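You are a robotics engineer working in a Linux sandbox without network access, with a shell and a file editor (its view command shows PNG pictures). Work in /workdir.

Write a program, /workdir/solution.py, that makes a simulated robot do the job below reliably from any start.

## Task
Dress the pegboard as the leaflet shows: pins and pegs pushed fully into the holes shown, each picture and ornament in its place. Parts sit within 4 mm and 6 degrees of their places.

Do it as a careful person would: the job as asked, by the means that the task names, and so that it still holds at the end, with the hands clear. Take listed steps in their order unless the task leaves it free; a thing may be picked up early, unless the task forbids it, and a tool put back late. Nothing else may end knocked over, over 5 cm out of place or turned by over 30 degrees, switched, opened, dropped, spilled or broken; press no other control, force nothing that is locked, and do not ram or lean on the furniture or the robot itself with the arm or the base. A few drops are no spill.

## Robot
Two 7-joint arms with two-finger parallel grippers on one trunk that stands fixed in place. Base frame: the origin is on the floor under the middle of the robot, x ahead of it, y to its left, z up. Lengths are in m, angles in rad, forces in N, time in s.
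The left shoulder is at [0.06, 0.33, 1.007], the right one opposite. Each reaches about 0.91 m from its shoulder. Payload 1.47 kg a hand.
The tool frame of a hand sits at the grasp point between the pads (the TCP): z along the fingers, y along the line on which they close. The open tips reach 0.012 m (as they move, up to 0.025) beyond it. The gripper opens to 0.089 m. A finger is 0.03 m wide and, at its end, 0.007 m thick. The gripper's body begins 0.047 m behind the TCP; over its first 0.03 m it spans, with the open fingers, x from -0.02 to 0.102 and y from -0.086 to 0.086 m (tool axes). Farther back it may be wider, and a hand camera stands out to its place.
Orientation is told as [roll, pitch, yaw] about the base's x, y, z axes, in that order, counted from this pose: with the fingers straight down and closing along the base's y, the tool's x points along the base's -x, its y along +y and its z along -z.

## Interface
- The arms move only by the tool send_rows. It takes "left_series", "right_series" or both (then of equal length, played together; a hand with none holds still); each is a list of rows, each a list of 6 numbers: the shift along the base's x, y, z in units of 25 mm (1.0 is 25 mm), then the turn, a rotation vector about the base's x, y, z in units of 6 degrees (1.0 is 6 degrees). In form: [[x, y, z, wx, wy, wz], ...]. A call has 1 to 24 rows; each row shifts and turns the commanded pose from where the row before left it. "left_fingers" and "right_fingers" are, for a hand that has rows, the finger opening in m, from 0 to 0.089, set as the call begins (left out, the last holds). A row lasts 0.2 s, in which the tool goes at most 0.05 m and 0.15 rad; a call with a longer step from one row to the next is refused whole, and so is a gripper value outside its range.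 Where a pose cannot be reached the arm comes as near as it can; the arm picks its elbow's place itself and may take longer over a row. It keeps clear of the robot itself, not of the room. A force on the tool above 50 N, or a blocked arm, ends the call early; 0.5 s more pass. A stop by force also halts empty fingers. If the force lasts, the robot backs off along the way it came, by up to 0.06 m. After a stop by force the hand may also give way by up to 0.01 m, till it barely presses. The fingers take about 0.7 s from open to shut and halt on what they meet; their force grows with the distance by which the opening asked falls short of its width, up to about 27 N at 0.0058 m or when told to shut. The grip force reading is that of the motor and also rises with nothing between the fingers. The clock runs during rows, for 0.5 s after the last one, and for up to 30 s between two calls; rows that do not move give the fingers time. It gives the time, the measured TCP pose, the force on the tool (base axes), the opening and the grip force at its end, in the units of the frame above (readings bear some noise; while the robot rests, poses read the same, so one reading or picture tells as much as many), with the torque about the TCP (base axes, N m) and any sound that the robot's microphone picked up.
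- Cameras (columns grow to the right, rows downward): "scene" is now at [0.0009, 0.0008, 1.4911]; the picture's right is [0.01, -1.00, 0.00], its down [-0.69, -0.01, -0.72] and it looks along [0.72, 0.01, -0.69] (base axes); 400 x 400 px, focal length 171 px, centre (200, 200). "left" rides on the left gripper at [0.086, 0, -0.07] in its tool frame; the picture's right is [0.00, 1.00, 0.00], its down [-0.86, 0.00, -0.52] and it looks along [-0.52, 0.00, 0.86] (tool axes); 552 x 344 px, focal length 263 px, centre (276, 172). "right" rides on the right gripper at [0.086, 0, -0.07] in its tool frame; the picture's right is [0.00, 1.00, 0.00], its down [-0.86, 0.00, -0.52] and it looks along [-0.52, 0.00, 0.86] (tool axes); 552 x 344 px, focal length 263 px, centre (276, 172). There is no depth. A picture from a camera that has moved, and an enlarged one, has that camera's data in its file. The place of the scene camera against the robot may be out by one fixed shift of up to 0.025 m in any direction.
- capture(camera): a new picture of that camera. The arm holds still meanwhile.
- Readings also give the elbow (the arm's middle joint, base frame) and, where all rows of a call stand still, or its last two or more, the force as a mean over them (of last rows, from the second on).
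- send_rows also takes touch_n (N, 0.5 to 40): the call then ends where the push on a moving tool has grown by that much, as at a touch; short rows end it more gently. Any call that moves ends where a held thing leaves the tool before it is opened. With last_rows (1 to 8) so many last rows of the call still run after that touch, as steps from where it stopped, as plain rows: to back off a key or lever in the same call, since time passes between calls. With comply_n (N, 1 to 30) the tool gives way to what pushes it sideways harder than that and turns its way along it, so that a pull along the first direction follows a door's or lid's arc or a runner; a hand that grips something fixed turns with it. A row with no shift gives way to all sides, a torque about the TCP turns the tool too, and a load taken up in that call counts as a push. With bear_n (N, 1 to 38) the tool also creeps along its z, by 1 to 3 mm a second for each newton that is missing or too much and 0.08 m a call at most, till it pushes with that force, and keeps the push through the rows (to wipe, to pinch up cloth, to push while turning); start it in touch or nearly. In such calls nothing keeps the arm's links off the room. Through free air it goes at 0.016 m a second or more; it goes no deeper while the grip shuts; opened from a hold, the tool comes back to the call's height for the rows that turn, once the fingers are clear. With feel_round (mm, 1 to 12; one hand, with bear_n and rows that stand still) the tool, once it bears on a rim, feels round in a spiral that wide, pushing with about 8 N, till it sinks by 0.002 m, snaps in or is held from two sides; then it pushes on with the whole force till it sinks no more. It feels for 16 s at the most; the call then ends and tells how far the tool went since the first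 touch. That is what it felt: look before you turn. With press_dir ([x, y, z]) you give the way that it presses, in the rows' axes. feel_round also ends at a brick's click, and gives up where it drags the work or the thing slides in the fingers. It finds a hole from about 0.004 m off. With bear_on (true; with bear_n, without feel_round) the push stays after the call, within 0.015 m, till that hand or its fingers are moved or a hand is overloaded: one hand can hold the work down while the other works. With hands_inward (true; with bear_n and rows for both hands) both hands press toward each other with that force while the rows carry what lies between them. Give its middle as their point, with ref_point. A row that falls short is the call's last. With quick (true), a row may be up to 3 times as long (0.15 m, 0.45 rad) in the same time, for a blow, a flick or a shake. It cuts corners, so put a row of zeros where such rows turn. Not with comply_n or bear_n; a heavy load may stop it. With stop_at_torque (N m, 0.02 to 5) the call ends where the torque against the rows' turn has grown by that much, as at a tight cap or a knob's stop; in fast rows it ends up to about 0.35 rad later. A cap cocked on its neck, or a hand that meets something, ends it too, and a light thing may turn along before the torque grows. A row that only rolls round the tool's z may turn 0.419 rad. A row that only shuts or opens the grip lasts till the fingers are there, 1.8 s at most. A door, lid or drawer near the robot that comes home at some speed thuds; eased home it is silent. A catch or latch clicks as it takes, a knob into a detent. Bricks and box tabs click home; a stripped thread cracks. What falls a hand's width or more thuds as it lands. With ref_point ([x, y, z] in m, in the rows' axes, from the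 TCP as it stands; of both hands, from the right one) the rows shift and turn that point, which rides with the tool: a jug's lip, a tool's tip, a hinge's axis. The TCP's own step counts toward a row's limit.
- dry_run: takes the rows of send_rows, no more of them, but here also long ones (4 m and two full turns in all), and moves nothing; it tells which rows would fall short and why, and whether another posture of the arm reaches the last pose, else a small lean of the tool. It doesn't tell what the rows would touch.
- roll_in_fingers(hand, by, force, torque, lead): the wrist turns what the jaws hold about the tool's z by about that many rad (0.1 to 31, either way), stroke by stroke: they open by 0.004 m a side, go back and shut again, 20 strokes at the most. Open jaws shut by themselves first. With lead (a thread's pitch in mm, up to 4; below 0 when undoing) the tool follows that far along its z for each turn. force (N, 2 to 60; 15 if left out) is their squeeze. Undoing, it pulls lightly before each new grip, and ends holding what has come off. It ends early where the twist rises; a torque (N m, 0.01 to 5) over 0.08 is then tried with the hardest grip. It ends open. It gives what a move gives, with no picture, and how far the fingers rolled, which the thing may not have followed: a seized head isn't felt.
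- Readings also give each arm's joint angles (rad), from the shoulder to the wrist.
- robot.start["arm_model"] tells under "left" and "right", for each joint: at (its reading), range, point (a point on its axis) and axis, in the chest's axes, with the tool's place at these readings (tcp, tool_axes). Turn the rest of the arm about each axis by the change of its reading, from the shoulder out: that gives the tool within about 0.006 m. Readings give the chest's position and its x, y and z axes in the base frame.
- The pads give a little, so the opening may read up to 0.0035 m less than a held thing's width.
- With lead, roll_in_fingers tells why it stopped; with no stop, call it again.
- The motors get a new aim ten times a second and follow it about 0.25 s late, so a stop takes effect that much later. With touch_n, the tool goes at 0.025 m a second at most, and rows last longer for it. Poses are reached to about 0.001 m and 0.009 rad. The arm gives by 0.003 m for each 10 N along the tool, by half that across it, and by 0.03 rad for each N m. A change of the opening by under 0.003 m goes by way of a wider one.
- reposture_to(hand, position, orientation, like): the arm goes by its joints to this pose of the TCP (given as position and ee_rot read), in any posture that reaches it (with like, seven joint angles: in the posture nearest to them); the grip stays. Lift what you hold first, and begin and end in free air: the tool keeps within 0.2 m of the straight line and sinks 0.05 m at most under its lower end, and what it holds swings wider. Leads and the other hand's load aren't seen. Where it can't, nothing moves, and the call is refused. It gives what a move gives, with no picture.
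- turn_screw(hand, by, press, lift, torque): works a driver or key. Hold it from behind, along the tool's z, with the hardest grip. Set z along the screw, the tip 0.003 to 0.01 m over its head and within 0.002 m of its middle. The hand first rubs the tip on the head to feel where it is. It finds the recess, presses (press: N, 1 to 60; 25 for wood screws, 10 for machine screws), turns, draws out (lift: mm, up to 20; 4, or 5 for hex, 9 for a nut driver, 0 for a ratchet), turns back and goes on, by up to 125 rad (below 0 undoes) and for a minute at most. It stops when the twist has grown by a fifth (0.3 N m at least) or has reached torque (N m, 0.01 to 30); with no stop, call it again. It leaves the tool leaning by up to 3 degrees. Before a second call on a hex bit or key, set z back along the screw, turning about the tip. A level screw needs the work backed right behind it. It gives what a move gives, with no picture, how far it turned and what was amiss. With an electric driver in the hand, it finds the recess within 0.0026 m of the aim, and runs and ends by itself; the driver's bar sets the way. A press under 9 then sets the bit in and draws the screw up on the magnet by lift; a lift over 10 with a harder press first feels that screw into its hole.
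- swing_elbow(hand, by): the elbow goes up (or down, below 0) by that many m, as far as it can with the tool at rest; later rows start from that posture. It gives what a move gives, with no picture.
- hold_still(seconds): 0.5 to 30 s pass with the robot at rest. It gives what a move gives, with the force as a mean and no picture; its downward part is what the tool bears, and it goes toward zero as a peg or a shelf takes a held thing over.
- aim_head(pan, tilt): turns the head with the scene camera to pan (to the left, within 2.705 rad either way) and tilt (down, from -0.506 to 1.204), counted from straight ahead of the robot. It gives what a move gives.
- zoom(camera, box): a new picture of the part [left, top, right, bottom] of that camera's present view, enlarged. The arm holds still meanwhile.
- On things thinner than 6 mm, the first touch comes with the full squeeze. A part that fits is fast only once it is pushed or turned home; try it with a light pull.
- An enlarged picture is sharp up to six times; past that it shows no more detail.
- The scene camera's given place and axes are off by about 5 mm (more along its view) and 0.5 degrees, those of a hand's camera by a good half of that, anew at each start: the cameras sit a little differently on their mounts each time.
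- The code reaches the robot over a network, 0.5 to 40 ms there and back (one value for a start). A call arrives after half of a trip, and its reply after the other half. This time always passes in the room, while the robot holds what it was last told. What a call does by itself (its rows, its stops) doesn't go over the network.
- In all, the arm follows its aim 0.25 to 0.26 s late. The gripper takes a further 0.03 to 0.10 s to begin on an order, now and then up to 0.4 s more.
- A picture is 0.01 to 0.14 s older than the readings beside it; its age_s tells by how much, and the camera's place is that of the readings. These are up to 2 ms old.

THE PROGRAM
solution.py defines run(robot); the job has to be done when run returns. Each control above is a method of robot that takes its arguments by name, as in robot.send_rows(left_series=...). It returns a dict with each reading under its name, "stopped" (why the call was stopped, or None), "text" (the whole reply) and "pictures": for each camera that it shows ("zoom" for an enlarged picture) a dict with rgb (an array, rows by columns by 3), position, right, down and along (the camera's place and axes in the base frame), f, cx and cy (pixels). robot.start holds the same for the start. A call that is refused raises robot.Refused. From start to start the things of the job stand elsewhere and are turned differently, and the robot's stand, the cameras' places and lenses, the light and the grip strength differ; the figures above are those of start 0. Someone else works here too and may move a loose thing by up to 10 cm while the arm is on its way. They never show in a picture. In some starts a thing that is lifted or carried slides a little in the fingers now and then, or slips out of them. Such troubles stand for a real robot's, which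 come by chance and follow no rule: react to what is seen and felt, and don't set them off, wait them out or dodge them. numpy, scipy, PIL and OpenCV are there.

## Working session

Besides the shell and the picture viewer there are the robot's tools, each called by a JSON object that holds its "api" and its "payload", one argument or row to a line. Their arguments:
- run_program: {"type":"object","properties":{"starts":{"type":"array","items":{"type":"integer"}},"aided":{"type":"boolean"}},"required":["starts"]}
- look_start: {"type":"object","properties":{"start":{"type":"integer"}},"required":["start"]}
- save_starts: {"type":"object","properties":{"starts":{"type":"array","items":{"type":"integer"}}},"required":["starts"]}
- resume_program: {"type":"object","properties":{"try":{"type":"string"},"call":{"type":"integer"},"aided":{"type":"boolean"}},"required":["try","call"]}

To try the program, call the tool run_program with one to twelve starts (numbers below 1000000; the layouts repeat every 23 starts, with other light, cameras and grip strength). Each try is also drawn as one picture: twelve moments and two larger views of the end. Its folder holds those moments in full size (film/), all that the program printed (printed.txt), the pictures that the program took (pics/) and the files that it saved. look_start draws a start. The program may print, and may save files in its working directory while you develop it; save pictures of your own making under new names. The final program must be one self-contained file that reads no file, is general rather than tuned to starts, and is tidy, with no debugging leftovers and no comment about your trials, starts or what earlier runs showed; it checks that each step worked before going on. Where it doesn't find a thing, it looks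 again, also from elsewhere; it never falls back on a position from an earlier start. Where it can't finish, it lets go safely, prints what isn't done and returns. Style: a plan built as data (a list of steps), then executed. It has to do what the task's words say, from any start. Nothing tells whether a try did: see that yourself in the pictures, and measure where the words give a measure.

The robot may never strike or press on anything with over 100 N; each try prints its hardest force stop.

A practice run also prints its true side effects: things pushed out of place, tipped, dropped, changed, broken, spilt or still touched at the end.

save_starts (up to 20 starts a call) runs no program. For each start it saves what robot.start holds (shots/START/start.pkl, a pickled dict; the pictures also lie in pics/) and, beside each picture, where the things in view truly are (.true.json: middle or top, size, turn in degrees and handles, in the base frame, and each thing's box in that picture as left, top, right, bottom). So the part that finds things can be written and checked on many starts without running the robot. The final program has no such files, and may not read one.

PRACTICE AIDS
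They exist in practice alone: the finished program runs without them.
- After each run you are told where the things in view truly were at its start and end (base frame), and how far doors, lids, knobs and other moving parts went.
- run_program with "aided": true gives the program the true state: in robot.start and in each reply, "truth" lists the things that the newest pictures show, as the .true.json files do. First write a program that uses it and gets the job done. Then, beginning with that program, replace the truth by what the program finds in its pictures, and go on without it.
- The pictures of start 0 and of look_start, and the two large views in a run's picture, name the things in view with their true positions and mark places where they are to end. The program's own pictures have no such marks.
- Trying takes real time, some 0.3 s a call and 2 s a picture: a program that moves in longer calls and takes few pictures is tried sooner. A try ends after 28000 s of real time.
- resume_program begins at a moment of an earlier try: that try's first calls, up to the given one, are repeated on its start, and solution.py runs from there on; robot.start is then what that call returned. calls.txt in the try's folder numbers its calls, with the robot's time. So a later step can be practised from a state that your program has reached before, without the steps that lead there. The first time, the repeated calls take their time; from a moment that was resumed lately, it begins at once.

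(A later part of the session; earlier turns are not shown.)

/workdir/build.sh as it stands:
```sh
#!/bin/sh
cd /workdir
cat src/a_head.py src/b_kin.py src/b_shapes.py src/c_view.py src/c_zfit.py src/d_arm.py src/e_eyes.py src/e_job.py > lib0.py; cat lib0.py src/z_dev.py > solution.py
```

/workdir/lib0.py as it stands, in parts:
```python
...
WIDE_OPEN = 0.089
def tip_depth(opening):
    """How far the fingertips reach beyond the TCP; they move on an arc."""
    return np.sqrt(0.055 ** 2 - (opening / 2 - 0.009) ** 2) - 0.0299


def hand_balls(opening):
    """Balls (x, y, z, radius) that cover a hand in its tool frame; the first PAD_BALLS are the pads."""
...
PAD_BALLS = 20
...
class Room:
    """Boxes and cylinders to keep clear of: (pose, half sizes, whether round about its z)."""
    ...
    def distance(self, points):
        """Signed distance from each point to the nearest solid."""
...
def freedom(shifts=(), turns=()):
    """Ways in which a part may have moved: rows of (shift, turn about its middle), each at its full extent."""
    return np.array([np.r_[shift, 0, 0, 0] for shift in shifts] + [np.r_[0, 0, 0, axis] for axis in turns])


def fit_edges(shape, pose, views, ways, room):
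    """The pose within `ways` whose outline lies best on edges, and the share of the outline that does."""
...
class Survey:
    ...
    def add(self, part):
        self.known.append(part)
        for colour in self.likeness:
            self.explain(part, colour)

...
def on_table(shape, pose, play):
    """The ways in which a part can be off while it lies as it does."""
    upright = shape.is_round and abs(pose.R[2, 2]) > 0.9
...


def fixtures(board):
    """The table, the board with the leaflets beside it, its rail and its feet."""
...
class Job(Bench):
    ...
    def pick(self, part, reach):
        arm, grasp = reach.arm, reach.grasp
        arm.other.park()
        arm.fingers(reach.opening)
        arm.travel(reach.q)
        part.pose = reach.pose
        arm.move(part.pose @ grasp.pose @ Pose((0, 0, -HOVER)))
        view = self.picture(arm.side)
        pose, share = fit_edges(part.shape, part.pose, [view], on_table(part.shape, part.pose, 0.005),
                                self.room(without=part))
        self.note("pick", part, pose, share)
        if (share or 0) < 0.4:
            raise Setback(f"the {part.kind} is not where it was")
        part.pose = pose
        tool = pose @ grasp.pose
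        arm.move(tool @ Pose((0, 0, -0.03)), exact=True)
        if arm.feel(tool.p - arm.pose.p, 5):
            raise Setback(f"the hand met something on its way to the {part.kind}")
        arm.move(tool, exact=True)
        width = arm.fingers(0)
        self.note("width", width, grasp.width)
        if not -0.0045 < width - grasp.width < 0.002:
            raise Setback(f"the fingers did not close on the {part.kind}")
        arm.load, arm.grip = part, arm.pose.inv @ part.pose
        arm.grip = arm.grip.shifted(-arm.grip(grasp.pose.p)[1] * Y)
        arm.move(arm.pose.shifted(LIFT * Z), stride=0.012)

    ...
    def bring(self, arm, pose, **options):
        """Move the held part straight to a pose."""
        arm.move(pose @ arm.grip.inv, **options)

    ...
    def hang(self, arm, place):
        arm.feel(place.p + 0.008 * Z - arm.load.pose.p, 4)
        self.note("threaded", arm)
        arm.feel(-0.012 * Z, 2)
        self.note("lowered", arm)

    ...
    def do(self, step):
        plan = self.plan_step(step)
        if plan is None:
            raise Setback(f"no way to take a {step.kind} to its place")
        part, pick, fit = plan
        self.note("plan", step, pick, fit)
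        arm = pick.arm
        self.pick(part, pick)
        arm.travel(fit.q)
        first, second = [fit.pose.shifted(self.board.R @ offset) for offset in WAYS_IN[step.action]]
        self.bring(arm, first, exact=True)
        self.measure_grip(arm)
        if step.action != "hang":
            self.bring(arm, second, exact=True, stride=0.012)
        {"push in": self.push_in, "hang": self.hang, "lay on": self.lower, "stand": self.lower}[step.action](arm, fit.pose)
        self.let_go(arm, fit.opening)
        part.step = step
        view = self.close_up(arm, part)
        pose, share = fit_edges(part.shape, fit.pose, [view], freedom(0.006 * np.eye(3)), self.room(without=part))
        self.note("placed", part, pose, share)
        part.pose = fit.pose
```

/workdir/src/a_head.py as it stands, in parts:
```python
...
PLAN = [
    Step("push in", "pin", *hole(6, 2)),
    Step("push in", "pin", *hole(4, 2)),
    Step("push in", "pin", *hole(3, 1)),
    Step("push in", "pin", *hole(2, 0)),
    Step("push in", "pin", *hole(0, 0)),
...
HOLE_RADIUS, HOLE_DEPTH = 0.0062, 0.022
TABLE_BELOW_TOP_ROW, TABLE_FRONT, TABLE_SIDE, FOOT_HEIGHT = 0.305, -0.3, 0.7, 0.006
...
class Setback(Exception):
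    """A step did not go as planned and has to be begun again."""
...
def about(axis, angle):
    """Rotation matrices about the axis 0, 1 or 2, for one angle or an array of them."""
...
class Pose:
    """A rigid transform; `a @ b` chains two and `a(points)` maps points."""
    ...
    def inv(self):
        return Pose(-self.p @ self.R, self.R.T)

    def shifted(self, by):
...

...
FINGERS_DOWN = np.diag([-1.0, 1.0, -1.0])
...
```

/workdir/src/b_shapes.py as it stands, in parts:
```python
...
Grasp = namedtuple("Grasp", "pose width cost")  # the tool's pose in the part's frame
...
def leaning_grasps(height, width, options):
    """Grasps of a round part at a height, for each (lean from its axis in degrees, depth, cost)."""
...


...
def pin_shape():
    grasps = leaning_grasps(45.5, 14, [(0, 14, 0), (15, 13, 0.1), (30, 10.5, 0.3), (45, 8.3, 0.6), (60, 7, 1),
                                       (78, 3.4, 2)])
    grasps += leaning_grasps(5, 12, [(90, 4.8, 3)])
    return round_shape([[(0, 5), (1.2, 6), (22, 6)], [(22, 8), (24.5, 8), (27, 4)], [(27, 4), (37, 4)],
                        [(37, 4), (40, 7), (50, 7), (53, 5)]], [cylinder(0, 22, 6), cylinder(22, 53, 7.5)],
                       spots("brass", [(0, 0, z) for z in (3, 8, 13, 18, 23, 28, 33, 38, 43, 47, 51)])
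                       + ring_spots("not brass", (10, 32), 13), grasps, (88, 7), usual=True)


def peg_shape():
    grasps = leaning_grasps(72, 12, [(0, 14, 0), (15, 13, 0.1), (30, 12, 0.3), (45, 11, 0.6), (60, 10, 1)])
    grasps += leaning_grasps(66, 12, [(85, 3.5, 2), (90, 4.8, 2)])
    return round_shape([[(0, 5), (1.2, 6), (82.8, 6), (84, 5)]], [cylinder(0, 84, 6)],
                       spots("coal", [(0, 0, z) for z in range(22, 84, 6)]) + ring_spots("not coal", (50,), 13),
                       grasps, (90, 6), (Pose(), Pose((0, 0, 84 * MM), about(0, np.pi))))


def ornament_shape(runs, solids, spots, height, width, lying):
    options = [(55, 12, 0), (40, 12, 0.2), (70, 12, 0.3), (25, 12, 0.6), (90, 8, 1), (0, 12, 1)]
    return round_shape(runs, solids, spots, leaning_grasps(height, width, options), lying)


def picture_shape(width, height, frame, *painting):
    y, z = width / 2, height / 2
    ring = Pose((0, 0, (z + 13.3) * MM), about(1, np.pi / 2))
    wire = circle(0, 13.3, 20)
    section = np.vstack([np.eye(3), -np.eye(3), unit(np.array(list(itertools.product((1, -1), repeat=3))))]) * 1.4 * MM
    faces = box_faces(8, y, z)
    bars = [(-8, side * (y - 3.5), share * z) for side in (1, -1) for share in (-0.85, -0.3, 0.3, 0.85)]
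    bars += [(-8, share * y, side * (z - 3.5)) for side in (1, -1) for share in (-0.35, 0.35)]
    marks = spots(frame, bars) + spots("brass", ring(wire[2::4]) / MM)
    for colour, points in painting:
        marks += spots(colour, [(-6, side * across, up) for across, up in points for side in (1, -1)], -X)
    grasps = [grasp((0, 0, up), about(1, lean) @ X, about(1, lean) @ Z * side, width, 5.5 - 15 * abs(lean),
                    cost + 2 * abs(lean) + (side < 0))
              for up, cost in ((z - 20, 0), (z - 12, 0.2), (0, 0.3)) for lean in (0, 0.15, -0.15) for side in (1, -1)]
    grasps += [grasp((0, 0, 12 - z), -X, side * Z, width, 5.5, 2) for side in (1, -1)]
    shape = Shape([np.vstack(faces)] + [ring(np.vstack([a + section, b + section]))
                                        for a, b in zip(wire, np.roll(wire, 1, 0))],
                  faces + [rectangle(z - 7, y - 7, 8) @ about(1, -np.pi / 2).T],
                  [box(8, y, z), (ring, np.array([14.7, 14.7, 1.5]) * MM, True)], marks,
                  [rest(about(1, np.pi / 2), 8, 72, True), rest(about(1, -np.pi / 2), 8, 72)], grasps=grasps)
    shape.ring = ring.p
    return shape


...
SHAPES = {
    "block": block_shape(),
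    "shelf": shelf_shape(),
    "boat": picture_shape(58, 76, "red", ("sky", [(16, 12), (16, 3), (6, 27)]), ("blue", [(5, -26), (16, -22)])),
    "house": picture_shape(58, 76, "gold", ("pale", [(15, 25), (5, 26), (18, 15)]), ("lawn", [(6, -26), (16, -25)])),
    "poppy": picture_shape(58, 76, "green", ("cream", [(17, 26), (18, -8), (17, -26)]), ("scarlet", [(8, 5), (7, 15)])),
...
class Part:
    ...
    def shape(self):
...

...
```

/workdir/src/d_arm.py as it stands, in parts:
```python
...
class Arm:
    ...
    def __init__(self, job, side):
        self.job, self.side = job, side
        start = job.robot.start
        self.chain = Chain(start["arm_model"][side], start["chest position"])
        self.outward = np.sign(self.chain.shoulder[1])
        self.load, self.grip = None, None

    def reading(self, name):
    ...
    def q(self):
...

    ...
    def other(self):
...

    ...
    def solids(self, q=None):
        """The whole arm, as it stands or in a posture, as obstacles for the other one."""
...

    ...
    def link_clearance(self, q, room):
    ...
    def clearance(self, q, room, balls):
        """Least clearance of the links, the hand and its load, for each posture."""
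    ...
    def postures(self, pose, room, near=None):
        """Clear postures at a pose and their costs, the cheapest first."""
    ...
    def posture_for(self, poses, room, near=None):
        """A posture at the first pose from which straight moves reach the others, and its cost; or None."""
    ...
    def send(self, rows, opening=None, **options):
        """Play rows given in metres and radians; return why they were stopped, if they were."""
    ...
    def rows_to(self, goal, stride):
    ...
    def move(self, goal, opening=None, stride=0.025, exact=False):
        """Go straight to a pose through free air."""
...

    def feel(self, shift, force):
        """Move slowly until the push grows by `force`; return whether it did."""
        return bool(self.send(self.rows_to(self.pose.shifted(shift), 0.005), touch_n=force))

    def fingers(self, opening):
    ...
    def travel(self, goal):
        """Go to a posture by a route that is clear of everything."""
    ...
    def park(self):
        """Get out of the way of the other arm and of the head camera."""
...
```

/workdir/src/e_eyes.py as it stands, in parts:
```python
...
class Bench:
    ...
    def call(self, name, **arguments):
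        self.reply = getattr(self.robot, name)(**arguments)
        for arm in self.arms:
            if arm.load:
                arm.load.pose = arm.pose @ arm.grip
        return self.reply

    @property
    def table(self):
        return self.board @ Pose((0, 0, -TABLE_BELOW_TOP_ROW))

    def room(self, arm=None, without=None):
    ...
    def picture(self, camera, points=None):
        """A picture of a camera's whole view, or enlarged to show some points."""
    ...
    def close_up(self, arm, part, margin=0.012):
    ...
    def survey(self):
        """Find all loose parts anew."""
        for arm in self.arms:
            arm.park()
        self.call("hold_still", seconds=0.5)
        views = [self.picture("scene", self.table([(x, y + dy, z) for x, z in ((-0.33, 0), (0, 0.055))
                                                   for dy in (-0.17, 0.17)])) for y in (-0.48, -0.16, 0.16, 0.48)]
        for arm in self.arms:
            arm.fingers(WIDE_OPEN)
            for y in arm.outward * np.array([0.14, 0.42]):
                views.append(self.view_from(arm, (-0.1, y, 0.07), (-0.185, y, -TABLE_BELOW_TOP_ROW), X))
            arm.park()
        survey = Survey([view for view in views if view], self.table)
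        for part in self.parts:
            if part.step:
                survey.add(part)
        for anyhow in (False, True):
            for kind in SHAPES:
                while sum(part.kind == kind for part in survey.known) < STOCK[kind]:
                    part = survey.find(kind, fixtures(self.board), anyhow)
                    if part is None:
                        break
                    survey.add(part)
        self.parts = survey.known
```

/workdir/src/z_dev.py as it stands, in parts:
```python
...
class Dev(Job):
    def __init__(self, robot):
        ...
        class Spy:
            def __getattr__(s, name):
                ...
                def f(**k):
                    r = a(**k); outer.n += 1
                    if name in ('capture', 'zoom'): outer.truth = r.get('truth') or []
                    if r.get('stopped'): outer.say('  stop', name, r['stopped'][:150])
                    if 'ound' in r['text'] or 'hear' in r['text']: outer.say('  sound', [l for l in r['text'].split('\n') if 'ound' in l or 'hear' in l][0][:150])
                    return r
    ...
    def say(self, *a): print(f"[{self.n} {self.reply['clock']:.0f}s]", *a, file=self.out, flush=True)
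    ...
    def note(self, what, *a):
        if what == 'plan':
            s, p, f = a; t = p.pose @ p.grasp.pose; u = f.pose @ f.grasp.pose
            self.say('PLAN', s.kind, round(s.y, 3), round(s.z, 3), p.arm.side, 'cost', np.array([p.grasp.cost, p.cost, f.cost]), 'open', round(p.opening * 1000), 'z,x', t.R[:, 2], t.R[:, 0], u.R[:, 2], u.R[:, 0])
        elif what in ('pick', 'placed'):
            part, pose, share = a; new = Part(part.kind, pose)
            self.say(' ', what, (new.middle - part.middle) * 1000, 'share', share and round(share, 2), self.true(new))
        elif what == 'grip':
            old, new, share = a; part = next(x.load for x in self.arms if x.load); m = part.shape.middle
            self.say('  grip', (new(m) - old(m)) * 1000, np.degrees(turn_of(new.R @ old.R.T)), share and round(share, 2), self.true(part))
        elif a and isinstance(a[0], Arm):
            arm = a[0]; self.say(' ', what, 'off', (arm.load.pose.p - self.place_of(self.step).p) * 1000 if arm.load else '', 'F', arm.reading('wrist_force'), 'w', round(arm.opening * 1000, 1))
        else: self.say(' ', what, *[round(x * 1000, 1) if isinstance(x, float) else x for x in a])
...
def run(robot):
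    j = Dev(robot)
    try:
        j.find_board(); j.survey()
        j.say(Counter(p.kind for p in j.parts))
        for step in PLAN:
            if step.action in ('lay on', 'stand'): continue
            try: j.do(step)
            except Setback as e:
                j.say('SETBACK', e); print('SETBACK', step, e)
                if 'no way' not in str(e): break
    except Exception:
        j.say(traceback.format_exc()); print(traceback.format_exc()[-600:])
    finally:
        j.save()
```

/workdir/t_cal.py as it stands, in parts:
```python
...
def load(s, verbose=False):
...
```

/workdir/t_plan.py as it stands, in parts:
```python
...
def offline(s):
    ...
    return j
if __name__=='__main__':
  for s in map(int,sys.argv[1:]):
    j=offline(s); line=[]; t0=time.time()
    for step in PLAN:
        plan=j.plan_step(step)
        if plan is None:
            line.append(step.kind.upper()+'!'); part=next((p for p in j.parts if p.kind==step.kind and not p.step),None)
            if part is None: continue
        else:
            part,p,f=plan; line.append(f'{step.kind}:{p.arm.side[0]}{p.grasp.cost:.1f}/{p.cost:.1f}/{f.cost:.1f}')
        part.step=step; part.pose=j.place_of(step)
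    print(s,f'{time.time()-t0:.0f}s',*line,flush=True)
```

```bash
cd /workdir && python - <<'E'
s=open('src/b_shapes.py').read()
s=s.replace('''    grasps += leaning_grasps(5, 12, [(90, 4.8, 3)])
''','''    grasps += leaning_grasps(5, 12, [(90, 4.8, 1)])
    grasps += [grasp((0, 0, 26.5), X, side * Y, 53, 2, 3) for side in (1, -1)]
''')
s=s.replace('''    grasps += leaning_grasps(66, 12, [(85, 3.5, 2), (90, 4.8, 2)])
''','''    grasps += leaning_grasps(66, 12, [(85, 3.3, 2), (90, 4.6, 2)])
''')
s=s.replace('''    options = [(55, 12, 0), (40, 12, 0.2), (70, 12, 0.3), (25, 12, 0.6), (90, 8, 1), (0, 12, 1)]
''','''    options = [(55, 11, 0), (40, 11, 0.2), (70, 11, 0.3), (25, 11, 0.6), (60, 6, 0.8), (90, 8, 1), (0, 12, 1)]
''')
old=s[s.index("    grasps = [grasp((0, 0, up), about(1, lean)"):s.index("    grasps += [grasp((0, 0, 12 - z)")]
s=s.replace(old,'''    grasps = [grasp((0, 0, up), about(1, lean) @ X, about(1, lean) @ Z * side, width,
                    (5.5 - 15 * abs(np.sin(lean))) / np.cos(lean), cost + 3 * abs(lean) + (side < 0))
              for up, cost in ((z - 20, 0), (z - 12, 0.2), (0, 0.3)) for lean in (0, 0.15, -0.15, 0.3, 0.45)
              for side in (1, -1)]
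''')
open('src/b_shapes.py','w').write(s)
s=open('src/d_arm.py').read()
s=s.replace('''    def feel(self, shift, force):
        """Move slowly until the push grows by `force`; return whether it did."""
        return bool(self.send(self.rows_to(self.pose.shifted(shift), 0.005), touch_n=force))
''','''    def feel(self, shift, force, stride=0.004):
        """Move slowly until the push grows by `force`; return whether it did."""
        return bool(self.send(self.rows_to(self.pose.shifted(shift), stride), touch_n=force))
''')
s=s.replace("        self.load, self.grip = None, None\n","        self.load, self.grip, self.width = None, None, None\n")
open('src/d_arm.py','w').write(s)
s=open('src/e_eyes.py').read()
s=s.replace('''        for arm in self.arms:
            if arm.load:
                arm.load.pose = arm.pose @ arm.grip
        return self.reply
''','''        for arm in self.arms:
            if arm.load:
                arm.load.pose = arm.pose @ arm.grip
                if arm.opening < arm.width - 0.006 or "left the tool" in (self.reply["stopped"] or ""):
                    lost, arm.load = arm.load, None
                    self.parts.remove(lost)
                    raise Setback(f"the {lost.kind} slipped out of the fingers")
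        return self.reply
''')
s=s.replace('''        for part in self.parts:
            if part.step:
                survey.add(part)
''','''        for part in self.parts:
            if part.step or any(part is arm.load for arm in self.arms):
                survey.add(part)
''')
open('src/e_eyes.py','w').write(s)
E
cat > src/e_plan.py <<'E'
# ---------------------------------------------------------------------------------------------- planning the moves

# For each action, a part's offsets from its place (board axes): where it is looked at, and where feeling begins.
WAYS_IN = {
    "push in": [(-0.05, 0, 0), (-0.025, 0, 0)],
    "hang": [(-0.055, 0, 0.008), (-0.03, 0, 0.008)],
    "lay on": [(-0.03, 0, 0.025), (-0.002, 0, 0.011)],
    "stand": [(-0.02, 0, 0.03), (0, 0, 0.004)],
}
HOVER, LIFT = 0.06, 0.06
Reach = namedtuple("Reach", "arm grasp pose opening q cost")  # an arm at a part that has this pose


def backed(tool, distance=HOVER):
    return tool @ Pose((0, 0, -distance))


def hand_gap(room, tools, opening):
    """By how much a hand keeps more than the least allowed distance from things."""
    gaps = room.clearance(tools, hand_balls(min(opening, WIDE_OPEN)))
    return min(gaps[:, :PAD_BALLS].min() - 0.0005, gaps[:, PAD_BALLS:].min() - 0.003)


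def gap_between_hands(first, second):
    """The clearance of two hands that open and draw back from two grasps on one part."""
    clouds = []
    for grasp in (first, second):
        balls = np.vstack([hand_balls(grasp.width + play) for play in (0, 0.01)])
        clouds.append(np.vstack([np.c_[backed(grasp.pose, back)(balls[:, :3]), balls[:, 3]] for back in (0, 0.02)]))
    a, b = clouds
    return (np.linalg.norm(a[:, None, :3] - b[:, :3], axis=2) - a[:, None, 3] - b[:, 3]).min()


class Planner(Bench):
    """Chooses hands, grasps and postures."""

    def place_of(self, step):
        if step.action == "push in":
            return self.board @ Pose((HOLE_DEPTH, step.y, step.z), about(1, -np.pi / 2))
        if step.action == "hang":
            return self.board @ Pose(np.array([-0.009, step.y, step.z - 0.008]) - SHAPES[step.kind].ring)
        return self.board @ Pose((-0.029, step.y, step.z + 0.009 * (step.action == "lay on")))

    def loose(self, kind):
        return [part for part in self.parts if part.kind == kind and not part.step]

    def reach(self, arm, grasp, poses, course, room, near=None):
        """The best way for an arm to have a grasp on a part at one of some poses and go `course(tool)`, or None."""
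        options = []
        for pose in poses:
            tool = pose @ grasp.pose
            if np.linalg.norm(tool.p - arm.chain.shoulder) > 0.93 or hand_gap(room, course(tool), grasp.width) < 0:
                continue
            stations = [backed(tool, back) for back in (0, 0.012, 0.03, HOVER)]
            gaps = {play: hand_gap(room, stations, grasp.width + 2 * play) for play in (0.0025, 0.005, 0.008)}
            play = max(gaps, key=lambda play: min(gaps[play], play - 0.001))
            if gaps[play] >= 0 and len(costs := arm.postures(tool, room, near)[1]):
                tightness = 250 * max(0.006 - min(gaps[play], play), 0)
                options.append((costs[0] + tightness, tightness, pose, grasp.width + 2 * play))
        for _, tightness, pose, opening in sorted(options, key=lambda option: option[0])[:5]:
            if found := arm.posture_for(course(pose @ grasp.pose), room, near):
                return Reach(arm, grasp, pose, opening, found[0], found[1] + tightness)
        return None

    def plan_pick(self, arm, part, grasp):
        return self.reach(arm, grasp, [part.pose @ twin for twin in part.shape.twins],
                          lambda tool: [backed(tool), tool, tool.shifted(LIFT * Z)], self.room(without=part))

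    def plan_fit(self, arm, part, grasp, step, near=None):
        def course(tool):
            return [tool.shifted(self.board.R @ offset) for offset in WAYS_IN[step.action]] + [tool, backed(tool)]

        poses = [self.place_of(step) @ twin for twin in part.shape.twins if twin.R[2, 2] > 0]
        return self.reach(arm, grasp, poses, course, self.room(without=part), near)

    def plan_put(self, arm, part, grasp, pose):
        return self.reach(arm, grasp, [pose @ twin for twin in part.shape.twins],
                          lambda tool: [tool.shifted(LIFT * Z), tool, backed(tool)], self.room(without=part))

    def plan_direct(self, step, parts):
        """The cheapest (part, pick) after which the same hand can do the step, or None."""
        best = (np.inf, None)
        for grasp in sorted(SHAPES[step.kind].grasps, key=lambda grasp: grasp.cost):
            for arm in self.arms:
                if grasp.cost + 1 > best[0]:
                    return best[1]
                picks = [(part, pick) for part in parts if (pick := self.plan_pick(arm, part, grasp))]
                if picks:
                    part, pick = min(picks, key=lambda pair: pair[1].cost)
                    fit = self.plan_fit(arm, part, grasp, step)
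                    if fit and grasp.cost + pick.cost + fit.cost < best[0]:
                        best = grasp.cost + pick.cost + fit.cost, (part, pick)
        return best[1]

    def picks(self, parts):
        """All (part, pick), the cheapest first."""
        found = [(part, pick) for part in parts for arm in self.arms for grasp in part.shape.grasps
                 if (pick := self.plan_pick(arm, part, grasp))]
        return sorted(found, key=lambda pair: pair[1].cost + pair[1].grasp.cost)

    def plan_handover(self, giver, part, held, step):
        """The giver's and the taker's reach at a meeting after which the taker can do the step, or None."""
        taker, room, options = giver.other, self.room(without=part), []
        for grasp in part.shape.grasps:
            turned = [grasp._replace(pose=twin @ grasp.pose) for twin in part.shape.twins]
            gaps = [(gap, other) for other in turned if (gap := gap_between_hands(held, other)) > 0.003]
            if gaps and (fit := self.plan_fit(taker, part, grasp, step)):
                options += [(grasp.cost + fit.cost + 100 * max(0.015 - gap, 0), other) for gap, other in gaps]
        place = self.table((-0.17, np.clip(-self.board.p[1], -0.4, 0.4), 0.15))
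        turnings = [about(2, yaw) @ cube for cube in Rotation.create_group("O").as_matrix() for yaw in (-0.5, 0, 0.5)]
        meetings = [Pose(place + rise * Z, R) @ Pose(-part.shape.middle) for R in turnings for rise in (0, 0.06)]
        gives = [give for pose in meetings
                 if (give := self.reach(giver, held, [pose], lambda tool: [tool, backed(tool)], room))]
        best = (np.inf, None)
        for cost, grasp in sorted(options, key=lambda option: option[0])[:6]:
            for give in gives:
                effort = cost + give.cost + 8 * (give.pose.p[2] - place[2]) + 1 - (give.pose.R @ part.pose.R.T)[2, 2]
                take = effort < best[0] and self.reach(taker, grasp, [give.pose], lambda tool: [backed(tool), tool], room)
                if take and effort + take.cost < best[0]:
                    if min(taker.link_clearance(take.q[None], Room(giver.solids(give.q))),
                           giver.link_clearance(give.q[None], Room(taker.solids(take.q)))) > 0.03:
                        best = effort + take.cost, (give._replace(opening=held.width + 0.01),
                                                    take._replace(opening=grasp.width + 0.01))
        return best[1]

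    def plan_fetch(self, step, parts):
        """A (part, pick) after which one hand or both can do the step, or None."""
        return self.plan_direct(step, parts) or next(
            ((part, pick) for part, pick in self.picks(parts)[:4]
             if self.plan_handover(pick.arm, part, pick.grasp, step)), None)

    def would_serve(self, step, part, pose):
        """Whether the step could be done if the part lay at a pose."""
        real, part.pose = part.pose, pose
        try:
            return self.plan_fetch(step, [part]) is not None
        finally:
            part.pose = real

    def free_spots(self, part, step):
        """Poses on the table with room round them, the handiest for a step first."""
        room = Room(fixtures(self.board)[1:] + [solid for other in self.parts if other is not part
                                                for solid in other.solids()])
        way = max(part.shape.rests, key=lambda way: way.pose.R[2] @ part.pose.R[2])
        yaws = [0] if way.turns == 1 else np.arange(4) * np.pi / 2 if part.shape.is_round else [0]
        poses = [self.table @ Pose((x, y, 0), about(2, yaw)) @ way.pose for x in (-0.24, -0.2, -0.16, -0.12)
                 for y in np.arange(-0.48, 0.49, 0.03) for yaw in yaws]
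        gaps = room.clearance(poses, part.shape.balls).min(1)
        handy = self.place_of(step).p[1] / 2
        ranked = sorted(((min(gap, 0.04) - 0.1 * abs(pose.p[1] - handy), pose) for gap, pose in zip(gaps, poses)
                         if gap > 0.008), key=lambda pair: -pair[0])
        return [pose for _, pose in ranked]

    def plan_shift(self, step, parts):
        """A (part, pick, put) that moves a part to where the step can be done from, or None."""
        for part in parts:
            picks = [pick for _, pick in self.picks([part])[:8]]
            for pose in self.free_spots(part, step)[:24] if picks else []:
                for pick in picks:
                    if put := self.plan_put(pick.arm, part, pick.grasp, pose):
                        if self.would_serve(step, part, pose):
                            return part, pick, put
                        break
        return None

    def plan_drag(self, step, parts):
        """A (part, reach, shift) that slides a flat part, by fingertips on top, to where it can be gripped."""
        shifts = [self.board.R @ (x, y, 0) for x in (0, -0.03, -0.05, -0.07, -0.09, 0.03) for y in (0, 0.03, -0.03)]
        for shift, part in itertools.product(sorted(shifts, key=np.linalg.norm)[1:], parts):
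            room = self.room(without=part)
            rim = part.pose(np.vstack([np.linspace(face, np.roll(face, 1, 0), 20) for face in part.shape.faces]))
            rim = rim.reshape(-1, 3) * (1, 1, 0) + (self.table.p[2] + 0.004) * Z
            swept = rim + np.linspace(0.2, 1, 6)[:, None, None] * shift
            if (part.shape.is_round or room.distance(swept).min() < 0.001
                    or self.board.inv(swept)[..., 0].min() < TABLE_FRONT
                    or not self.would_serve(step, part, part.pose.shifted(1.2 * shift))):
                continue
            top = part.pose.p * (1, 1, 0) + part.pose(part.shape.vertices)[:, 2].max() * Z
            spread = 0.07 if part.kind == "shelf" else 0.0
            for lean, arm, side in itertools.product((0.3, 0.55, 0.8), self.arms, (1, -1)):
                axes = self.board.R @ about(1, -lean) @ FINGERS_DOWN @ about(2, np.pi * (side > 0))
                tool = Pose(top - axes @ (-0.015 * side, 0, tip_depth(spread)), axes)
                press = Grasp(part.pose.inv @ tool, spread, 0)
                if reach := self.reach(arm, press, [part.pose], lambda tool: [backed(tool), tool, tool.shifted(shift)],
                                       room):
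                    return part, reach, 1.2 * shift
        return None


E
cat > src/e_job.py <<'E'
# ---------------------------------------------------------------------------------------------- doing the steps

class Job(Planner):
    """Makes the moves for each step and checks them."""

    # -- taking and leaving

    def hover(self, reach, tool):
        reach.arm.fingers(reach.opening)
        reach.arm.travel(reach.q)
        reach.arm.move(backed(tool))

    def locate(self, arm, part):
        """Measure a part on the table from a hand that hovers over it."""
        pose, share = fit_edges(part.shape, part.pose, [self.picture(arm.side)],
                                on_table(part.shape, part.pose, 0.005), self.room(without=part))
        self.note("pick", part, pose, share)
        if (share or 0) < 0.4:
            raise Setback(f"the {part.kind} is not where it was")
        part.pose = pose

    def grip(self, arm, part, grasp):
        """Go in from hovering and close the fingers on a part."""
        tool = part.pose @ grasp.pose
        arm.move(backed(tool, 0.03), exact=True)
        if arm.feel(tool.p - arm.pose.p, 5):
            raise Setback(f"the hand met something on its way to the {part.kind}")
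        arm.move(tool, exact=True)
        width = arm.fingers(0)
        self.note("width", width, grasp.width)
        if not -0.0045 < width - grasp.width < 0.002:
            arm.fingers(grasp.width + 0.008)
            raise Setback(f"the fingers did not close on the {part.kind}")
        grip = arm.pose.inv @ part.pose
        arm.load, arm.grip, arm.width = part, grip.shifted(-grip(grasp.pose.p)[1] * Y), width

    def pick(self, part, reach):
        arm = reach.arm
        arm.other.park()
        part.pose = reach.pose
        self.hover(reach, part.pose @ reach.grasp.pose)
        self.locate(arm, part)
        self.grip(arm, part, reach.grasp)
        arm.move(arm.pose.shifted(LIFT * Z), stride=0.012)

    def measure_grip(self, arm, *views):
        """Look at how the part sits in the fingers, and take note if it has slid."""
        part, axes = arm.load, arm.pose.R.T
        pose, share = fit_edges(part.shape, part.pose, [self.close_up(arm, part), *views],
                                freedom(0.008 * axes[[0, 2]], [0.2 * axes[1]]), self.room(without=part))
        self.note("grip", arm.pose.inv @ part.pose, arm.pose.inv @ pose, share)
        slid = np.linalg.norm(pose(part.shape.vertices) - part.pose(part.shape.vertices), axis=1).max()
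        if (share or 0) > 0.45 and slid > 0.0015:
            part.pose, arm.grip = pose, arm.pose.inv @ pose

    def bring(self, arm, pose, **options):
        """Move the held part straight to a pose."""
        arm.move(pose @ arm.grip.inv, **options)

    def let_go(self, arm, opening):
        arm.load = None
        arm.fingers(opening)
        arm.move(backed(arm.pose), stride=0.012)

    def put_down(self, put):
        arm, part = put.arm, put.arm.load
        arm.travel(put.q)
        self.bring(arm, put.pose.shifted(LIFT * Z))
        self.measure_grip(arm)
        self.bring(arm, put.pose.shifted(0.004 * Z), stride=0.012)
        arm.feel(-0.008 * Z, 2.5, 0.0015)
        self.let_go(arm, put.opening)

    def hand_over(self, give, take):
        giver, taker, part = give.arm, take.arm, give.arm.load
        giver.travel(give.q)
        giver.move(give.pose @ give.grasp.pose)
        self.measure_grip(giver)
        self.hover(take, part.pose @ take.grasp.pose)
        self.measure_grip(giver, self.picture(taker.side))
        self.grip(taker, part, take.grasp)
        self.let_go(giver, give.opening)
        giver.park()

    def drag(self, part, reach, shift):
        arm = reach.arm
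        arm.other.park()
        self.hover(reach._replace(opening=reach.grasp.width), part.pose @ reach.grasp.pose)
        self.locate(arm, part)
        arm.move((part.pose @ reach.grasp.pose).shifted(0.008 * Z), stride=0.012)
        arm.feel(-0.016 * Z, 3, 0.002)
        arm.send(arm.rows_to(arm.pose.shifted(shift), 0.006), bear_n=8, press_dir=[0, 0, -1])
        self.note("dragged", arm)
        arm.move(arm.pose.shifted(LIFT * Z))
        self.survey()

    # -- the four actions; each begins a little short of the part's place

    def push_in(self, arm, place):
        arm.feel(self.board.R @ (0.029, 0, 0), 12)
        self.note("pushed", arm)

    def hang(self, arm, place):
        arm.feel(self.board.R @ (0.033, 0, 0), 3, 0.003)
        self.note("threaded", arm)
        arm.feel(-0.0085 * Z - self.board.R @ (0.0007, 0, 0), 2, 0.0015)
        self.note("lowered", arm)

    def lay_on(self, arm, place):
        arm.feel(-0.015 * Z, 2.5, 0.0015)
        self.note("lowered", arm)
        arm.feel(self.board.R @ (0.005, 0, 0), 4, 0.001)
        self.note("pushed", arm)

    def stand(self, arm, place):
        arm.feel(-0.01 * Z, 2, 0.001)
        self.note("lowered", arm)

    # -- one step

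    def fetch(self, step):
        """Get a part for a step into a hand, first moving it if it can't be used from where it lies."""
        for _ in range(3):
            parts = self.loose(step.kind)
            if plan := self.plan_fetch(step, parts):
                self.note("plan", step, plan[1])
                return self.pick(*plan)
            if plan := self.plan_shift(step, parts):
                self.note("shift", step, plan[1])
                self.pick(*plan[:2])
                self.put_down(plan[2])
            elif plan := self.plan_drag(step, parts):
                self.note("drag", step, plan[1])
                self.drag(*plan)
            else:
                break
        raise Setback(f"no way to take a {step.kind} to its place")

    def holder(self):
        """The arm that holds a part, and its grasp as it is now."""
        return next(((arm, Grasp(arm.grip.inv, arm.width, 0)) for arm in self.arms if arm.load), (None, None))

    def carry(self, step):
        """Take the held part to the front of its place, by way of the other hand if need be."""
        for _ in range(2):
            arm, grasp = self.holder()
            part = arm.load
            for twin in part.shape.twins[::16] if part.kind == "peg" else [Pose()]:
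                turned = grasp._replace(pose=twin.inv @ grasp.pose)
                if turned.pose.p[2] > 0.04 or part.kind != "peg":
                    if fit := self.plan_fit(arm, part, turned, step):
                        arm.grip = turned.pose.inv
                        arm.travel(fit.q)
                        return fit
            if not (meeting := self.plan_handover(arm, part, grasp, step)):
                break
            self.note("meet", step, *meeting)
            self.hand_over(*meeting)
        raise Setback(f"the {step.kind} cannot be fitted as it is held")

    def do(self, step):
        if not any(arm.load for arm in self.arms):
            self.fetch(step)
        fit = self.carry(step)
        self.note("fit", step, fit)
        arm, part, place = fit.arm, fit.arm.load, fit.pose
        first, second = [place.shifted(self.board.R @ offset) for offset in WAYS_IN[step.action]]
        self.bring(arm, first)
        self.measure_grip(arm)
        self.bring(arm, second, exact=True, stride=0.012)
        getattr(self, step.action.replace(" ", "_"))(arm, place)
        self.let_go(arm, fit.opening)
        pose, share = fit_edges(part.shape, place, [self.close_up(arm, part)], freedom(0.006 * np.eye(3)),
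                                self.room(without=part))
        part.pose = place
        self.note("placed", part, pose, share)
        if (share or 0) < 0.35:
            self.parts.remove(part)
            raise Setback(f"the {step.kind} is not in its place")
        part.step = step

    def regroup(self):
        """Draw back from whatever the hands are near, and look at the table again."""
        for arm in self.arms:
            room = self.room(arm)
            if room.clearance([arm.pose], arm.balls()).min() < 0.02:
                arm.move(backed(arm.pose), stride=0.012)
        if not any(arm.load for arm in self.arms):
            self.survey()


E
python - <<'E'
s=open('src/z_dev.py').read()
old=s[s.index("        if what == 'plan':"):s.index("        elif what in ('pick'")]
s=s.replace(old,'''        if what in ('plan', 'shift', 'drag', 'fit', 'meet'):
            s = a[0]
            self.say(what.upper() if what in ('plan', 'shift', 'drag') else '  ' + what, s.kind, round(s.y, 3), round(s.z, 3), *[f"| {p.arm.side} cost {p.grasp.cost:.1f}+{p.cost:.1f} open {p.opening*1000:.0f} z{(p.pose @ p.grasp.pose).R[:, 2]} x{(p.pose @ p.grasp.pose).R[:, 0]}" for p in a[1:]])
''')
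s=s.replace("outer.say('  stop', name, r['stopped'][:150])","'as much as was asked' in r['stopped'] or outer.say('  stop', name, r['stopped'][:110], r['left_position'], r['right_position'])")
old=s[s.index("        for step in PLAN:"):s.index("    except Exception:")]
s=s.replace(old,'''        for step in PLAN:
            if ONLY and step.action not in ONLY: continue
            for attempt in range(4):
                try:
                    if attempt: j.regroup(); j.say('   parts', len(j.parts), [(p.kind, (j.table.inv(p.middle) * 1000).round(), p.pose.R[2].round(1)) for p in j.loose(step.kind)])
                    j.do(step); break
                except Setback as e:
                    j.say('SETBACK', e); print('SETBACK', step.kind, e)
                    if 'no way' in str(e) and attempt: break
            if any(a.load for a in j.arms): break
        for a in j.arms: a.park()
        j.picture('scene', j.board([[0, -0.24, -0.25], [0, 0.24, 0.04]]))
''')
s=s.replace("NAMES =","ONLY = None\nNAMES =")
open('src/z_dev.py','w').write(s)
E
sed -i 's#src/e_eyes.py#src/e_eyes.py src/e_plan.py#' build.sh; ./build.sh
python - <<'E'
s=open('/workdir/t_plan.py').read()
s=s[:s.index("if __name__")]+'''if __name__=='__main__':
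  for s in map(int,sys.argv[1:]):
    j=offline(s); line=[]; t0=time.time()
    for step in PLAN:
        tag=''; t1=time.time()
        for _ in range(2):
            parts=j.loose(step.kind); plan=j.plan_fetch(step,parts)
            if plan: break
            if sh:=j.plan_shift(step,parts): sh[0].pose=sh[2].pose; tag+='SHIFT+'
            elif sh:=j.plan_drag(step,parts): sh[0].pose=sh[0].pose.shifted(sh[2]); tag+=f'DRAG{(sh[2]*1000).round()}+'
            else: break
        if plan is None:
            line.append(step.kind.upper()+'!'); part=next(iter(parts),None)
            if part is None: continue
        else:
            part,p=plan; f=j.plan_fit(p.arm,part,p.grasp,step)
            if not f: tag+='HAND+'
            c=p.grasp.cost+p.cost+(f.cost if f else 0)
            if tag or c>3.5: line.append(f'{tag}{step.kind}:{p.arm.side[0]}{c:.1f}({time.time()-t1:.0f}s)')
        part.step=step; part.pose=j.place_of(step)
    print(s,f'{time.time()-t0:.0f}s',*line,flush=True)
'''
open('/workdir/t_plan.py','w').write(s)
E
export OMP_NUM_THREADS=1; (timeout 570 python t_plan.py 0 2 1 3 4 5 > /tmp/a.txt 2>&1 & timeout 570 python t_plan.py 9 6 7 8 10 11 > /tmp/b.txt 2>&1; wait); cat /tmp/a.txt /tmp/b.txt
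```

```text
0 12s HAND+shelf:l0.4(2s) HAND+shelf:r0.4(1s)
2 42s SHIFT+pin:l4.1(4s) PIN! POPPY! HAND+shelf:r0.4(2s) HAND+shelf:r0.4(1s) CANDLE!
1 41s POPPY! HAND+shelf:r0.4(1s) DRAG[-36.  36.   0.]+HAND+shelf:r1.9(3s)
3 15s HAND+shelf:r0.4(4s) HAND+shelf:l0.4(1s)
4 40s POPPY! HAND+shelf:l0.4(1s) HAND+shelf:r0.4(1s) cactus:r3.6(1s) SHIFT+jar:r1.0(5s)
5 17s SHIFT+pin:l0.9(6s) HAND+shelf:r0.4(3s) HAND+shelf:l1.0(1s)
9 19s HAND+shelf:r0.4(1s) DRAG[-60.   0.   0.]+HAND+shelf:l0.5(3s) SHIFT+candle:l1.0(5s)
6 54s POPPY! HAND+shelf:l0.4(1s) DRAG[-36.   0.   0.]+HAND+shelf:r0.5(3s) CACTUS!
7 65s POPPY! HAND+shelf:r0.4(1s) HAND+shelf:r0.4(1s) SHIFT+jar:r0.9(5s)
8 39s POPPY! HAND+shelf:l0.4(1s) HAND+shelf:r0.4(1s) CACTUS! SHIFT+jar:r1.0(5s)
10 14s HAND+shelf:r0.4(2s) HAND+shelf:r0.4(1s) CACTUS!
11 14s HAND+pin:r3.5(3s) HAND+shelf:r0.4(1s) HAND+shelf:r0.4(1s)
```

```bash
cd /workdir; ls; cat build.sh; wc -l src/*
```

```text
build.sh
lib0.py
montage.py
pics
runs
shots
solution.py
src
start0
t_board.py
t_cal.py
t_cal2.py
t_cal3.py
t_col.py
t_dbg.py
t_m.py
t_plan.py
t_rect.py
t_shape.py
t_sur.py
t_tab.py
t_truth.py
v
xk.py
#!/bin/sh
cd /workdir
cat src/a_head.py src/b_kin.py src/b_shapes.py src/c_view.py src/c_zfit.py src/d_arm.py src/e_eyes.py src/e_plan.py src/e_job.py > lib0.py; cat lib0.py src/z_dev.py > solution.py
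  135 src/a_head.py
  154 src/b_kin.py
  204 src/b_shapes.py
  128 src/c_view.py
  259 src/c_zfit.py
  202 src/d_arm.py
  138 src/e_eyes.py
  191 src/e_job.py
  189 src/e_plan.py
   38 src/x_base.py
   59 src/x_collect.py
   43 src/x_kin.py
   72 src/z_dev.py
 1812 total
```

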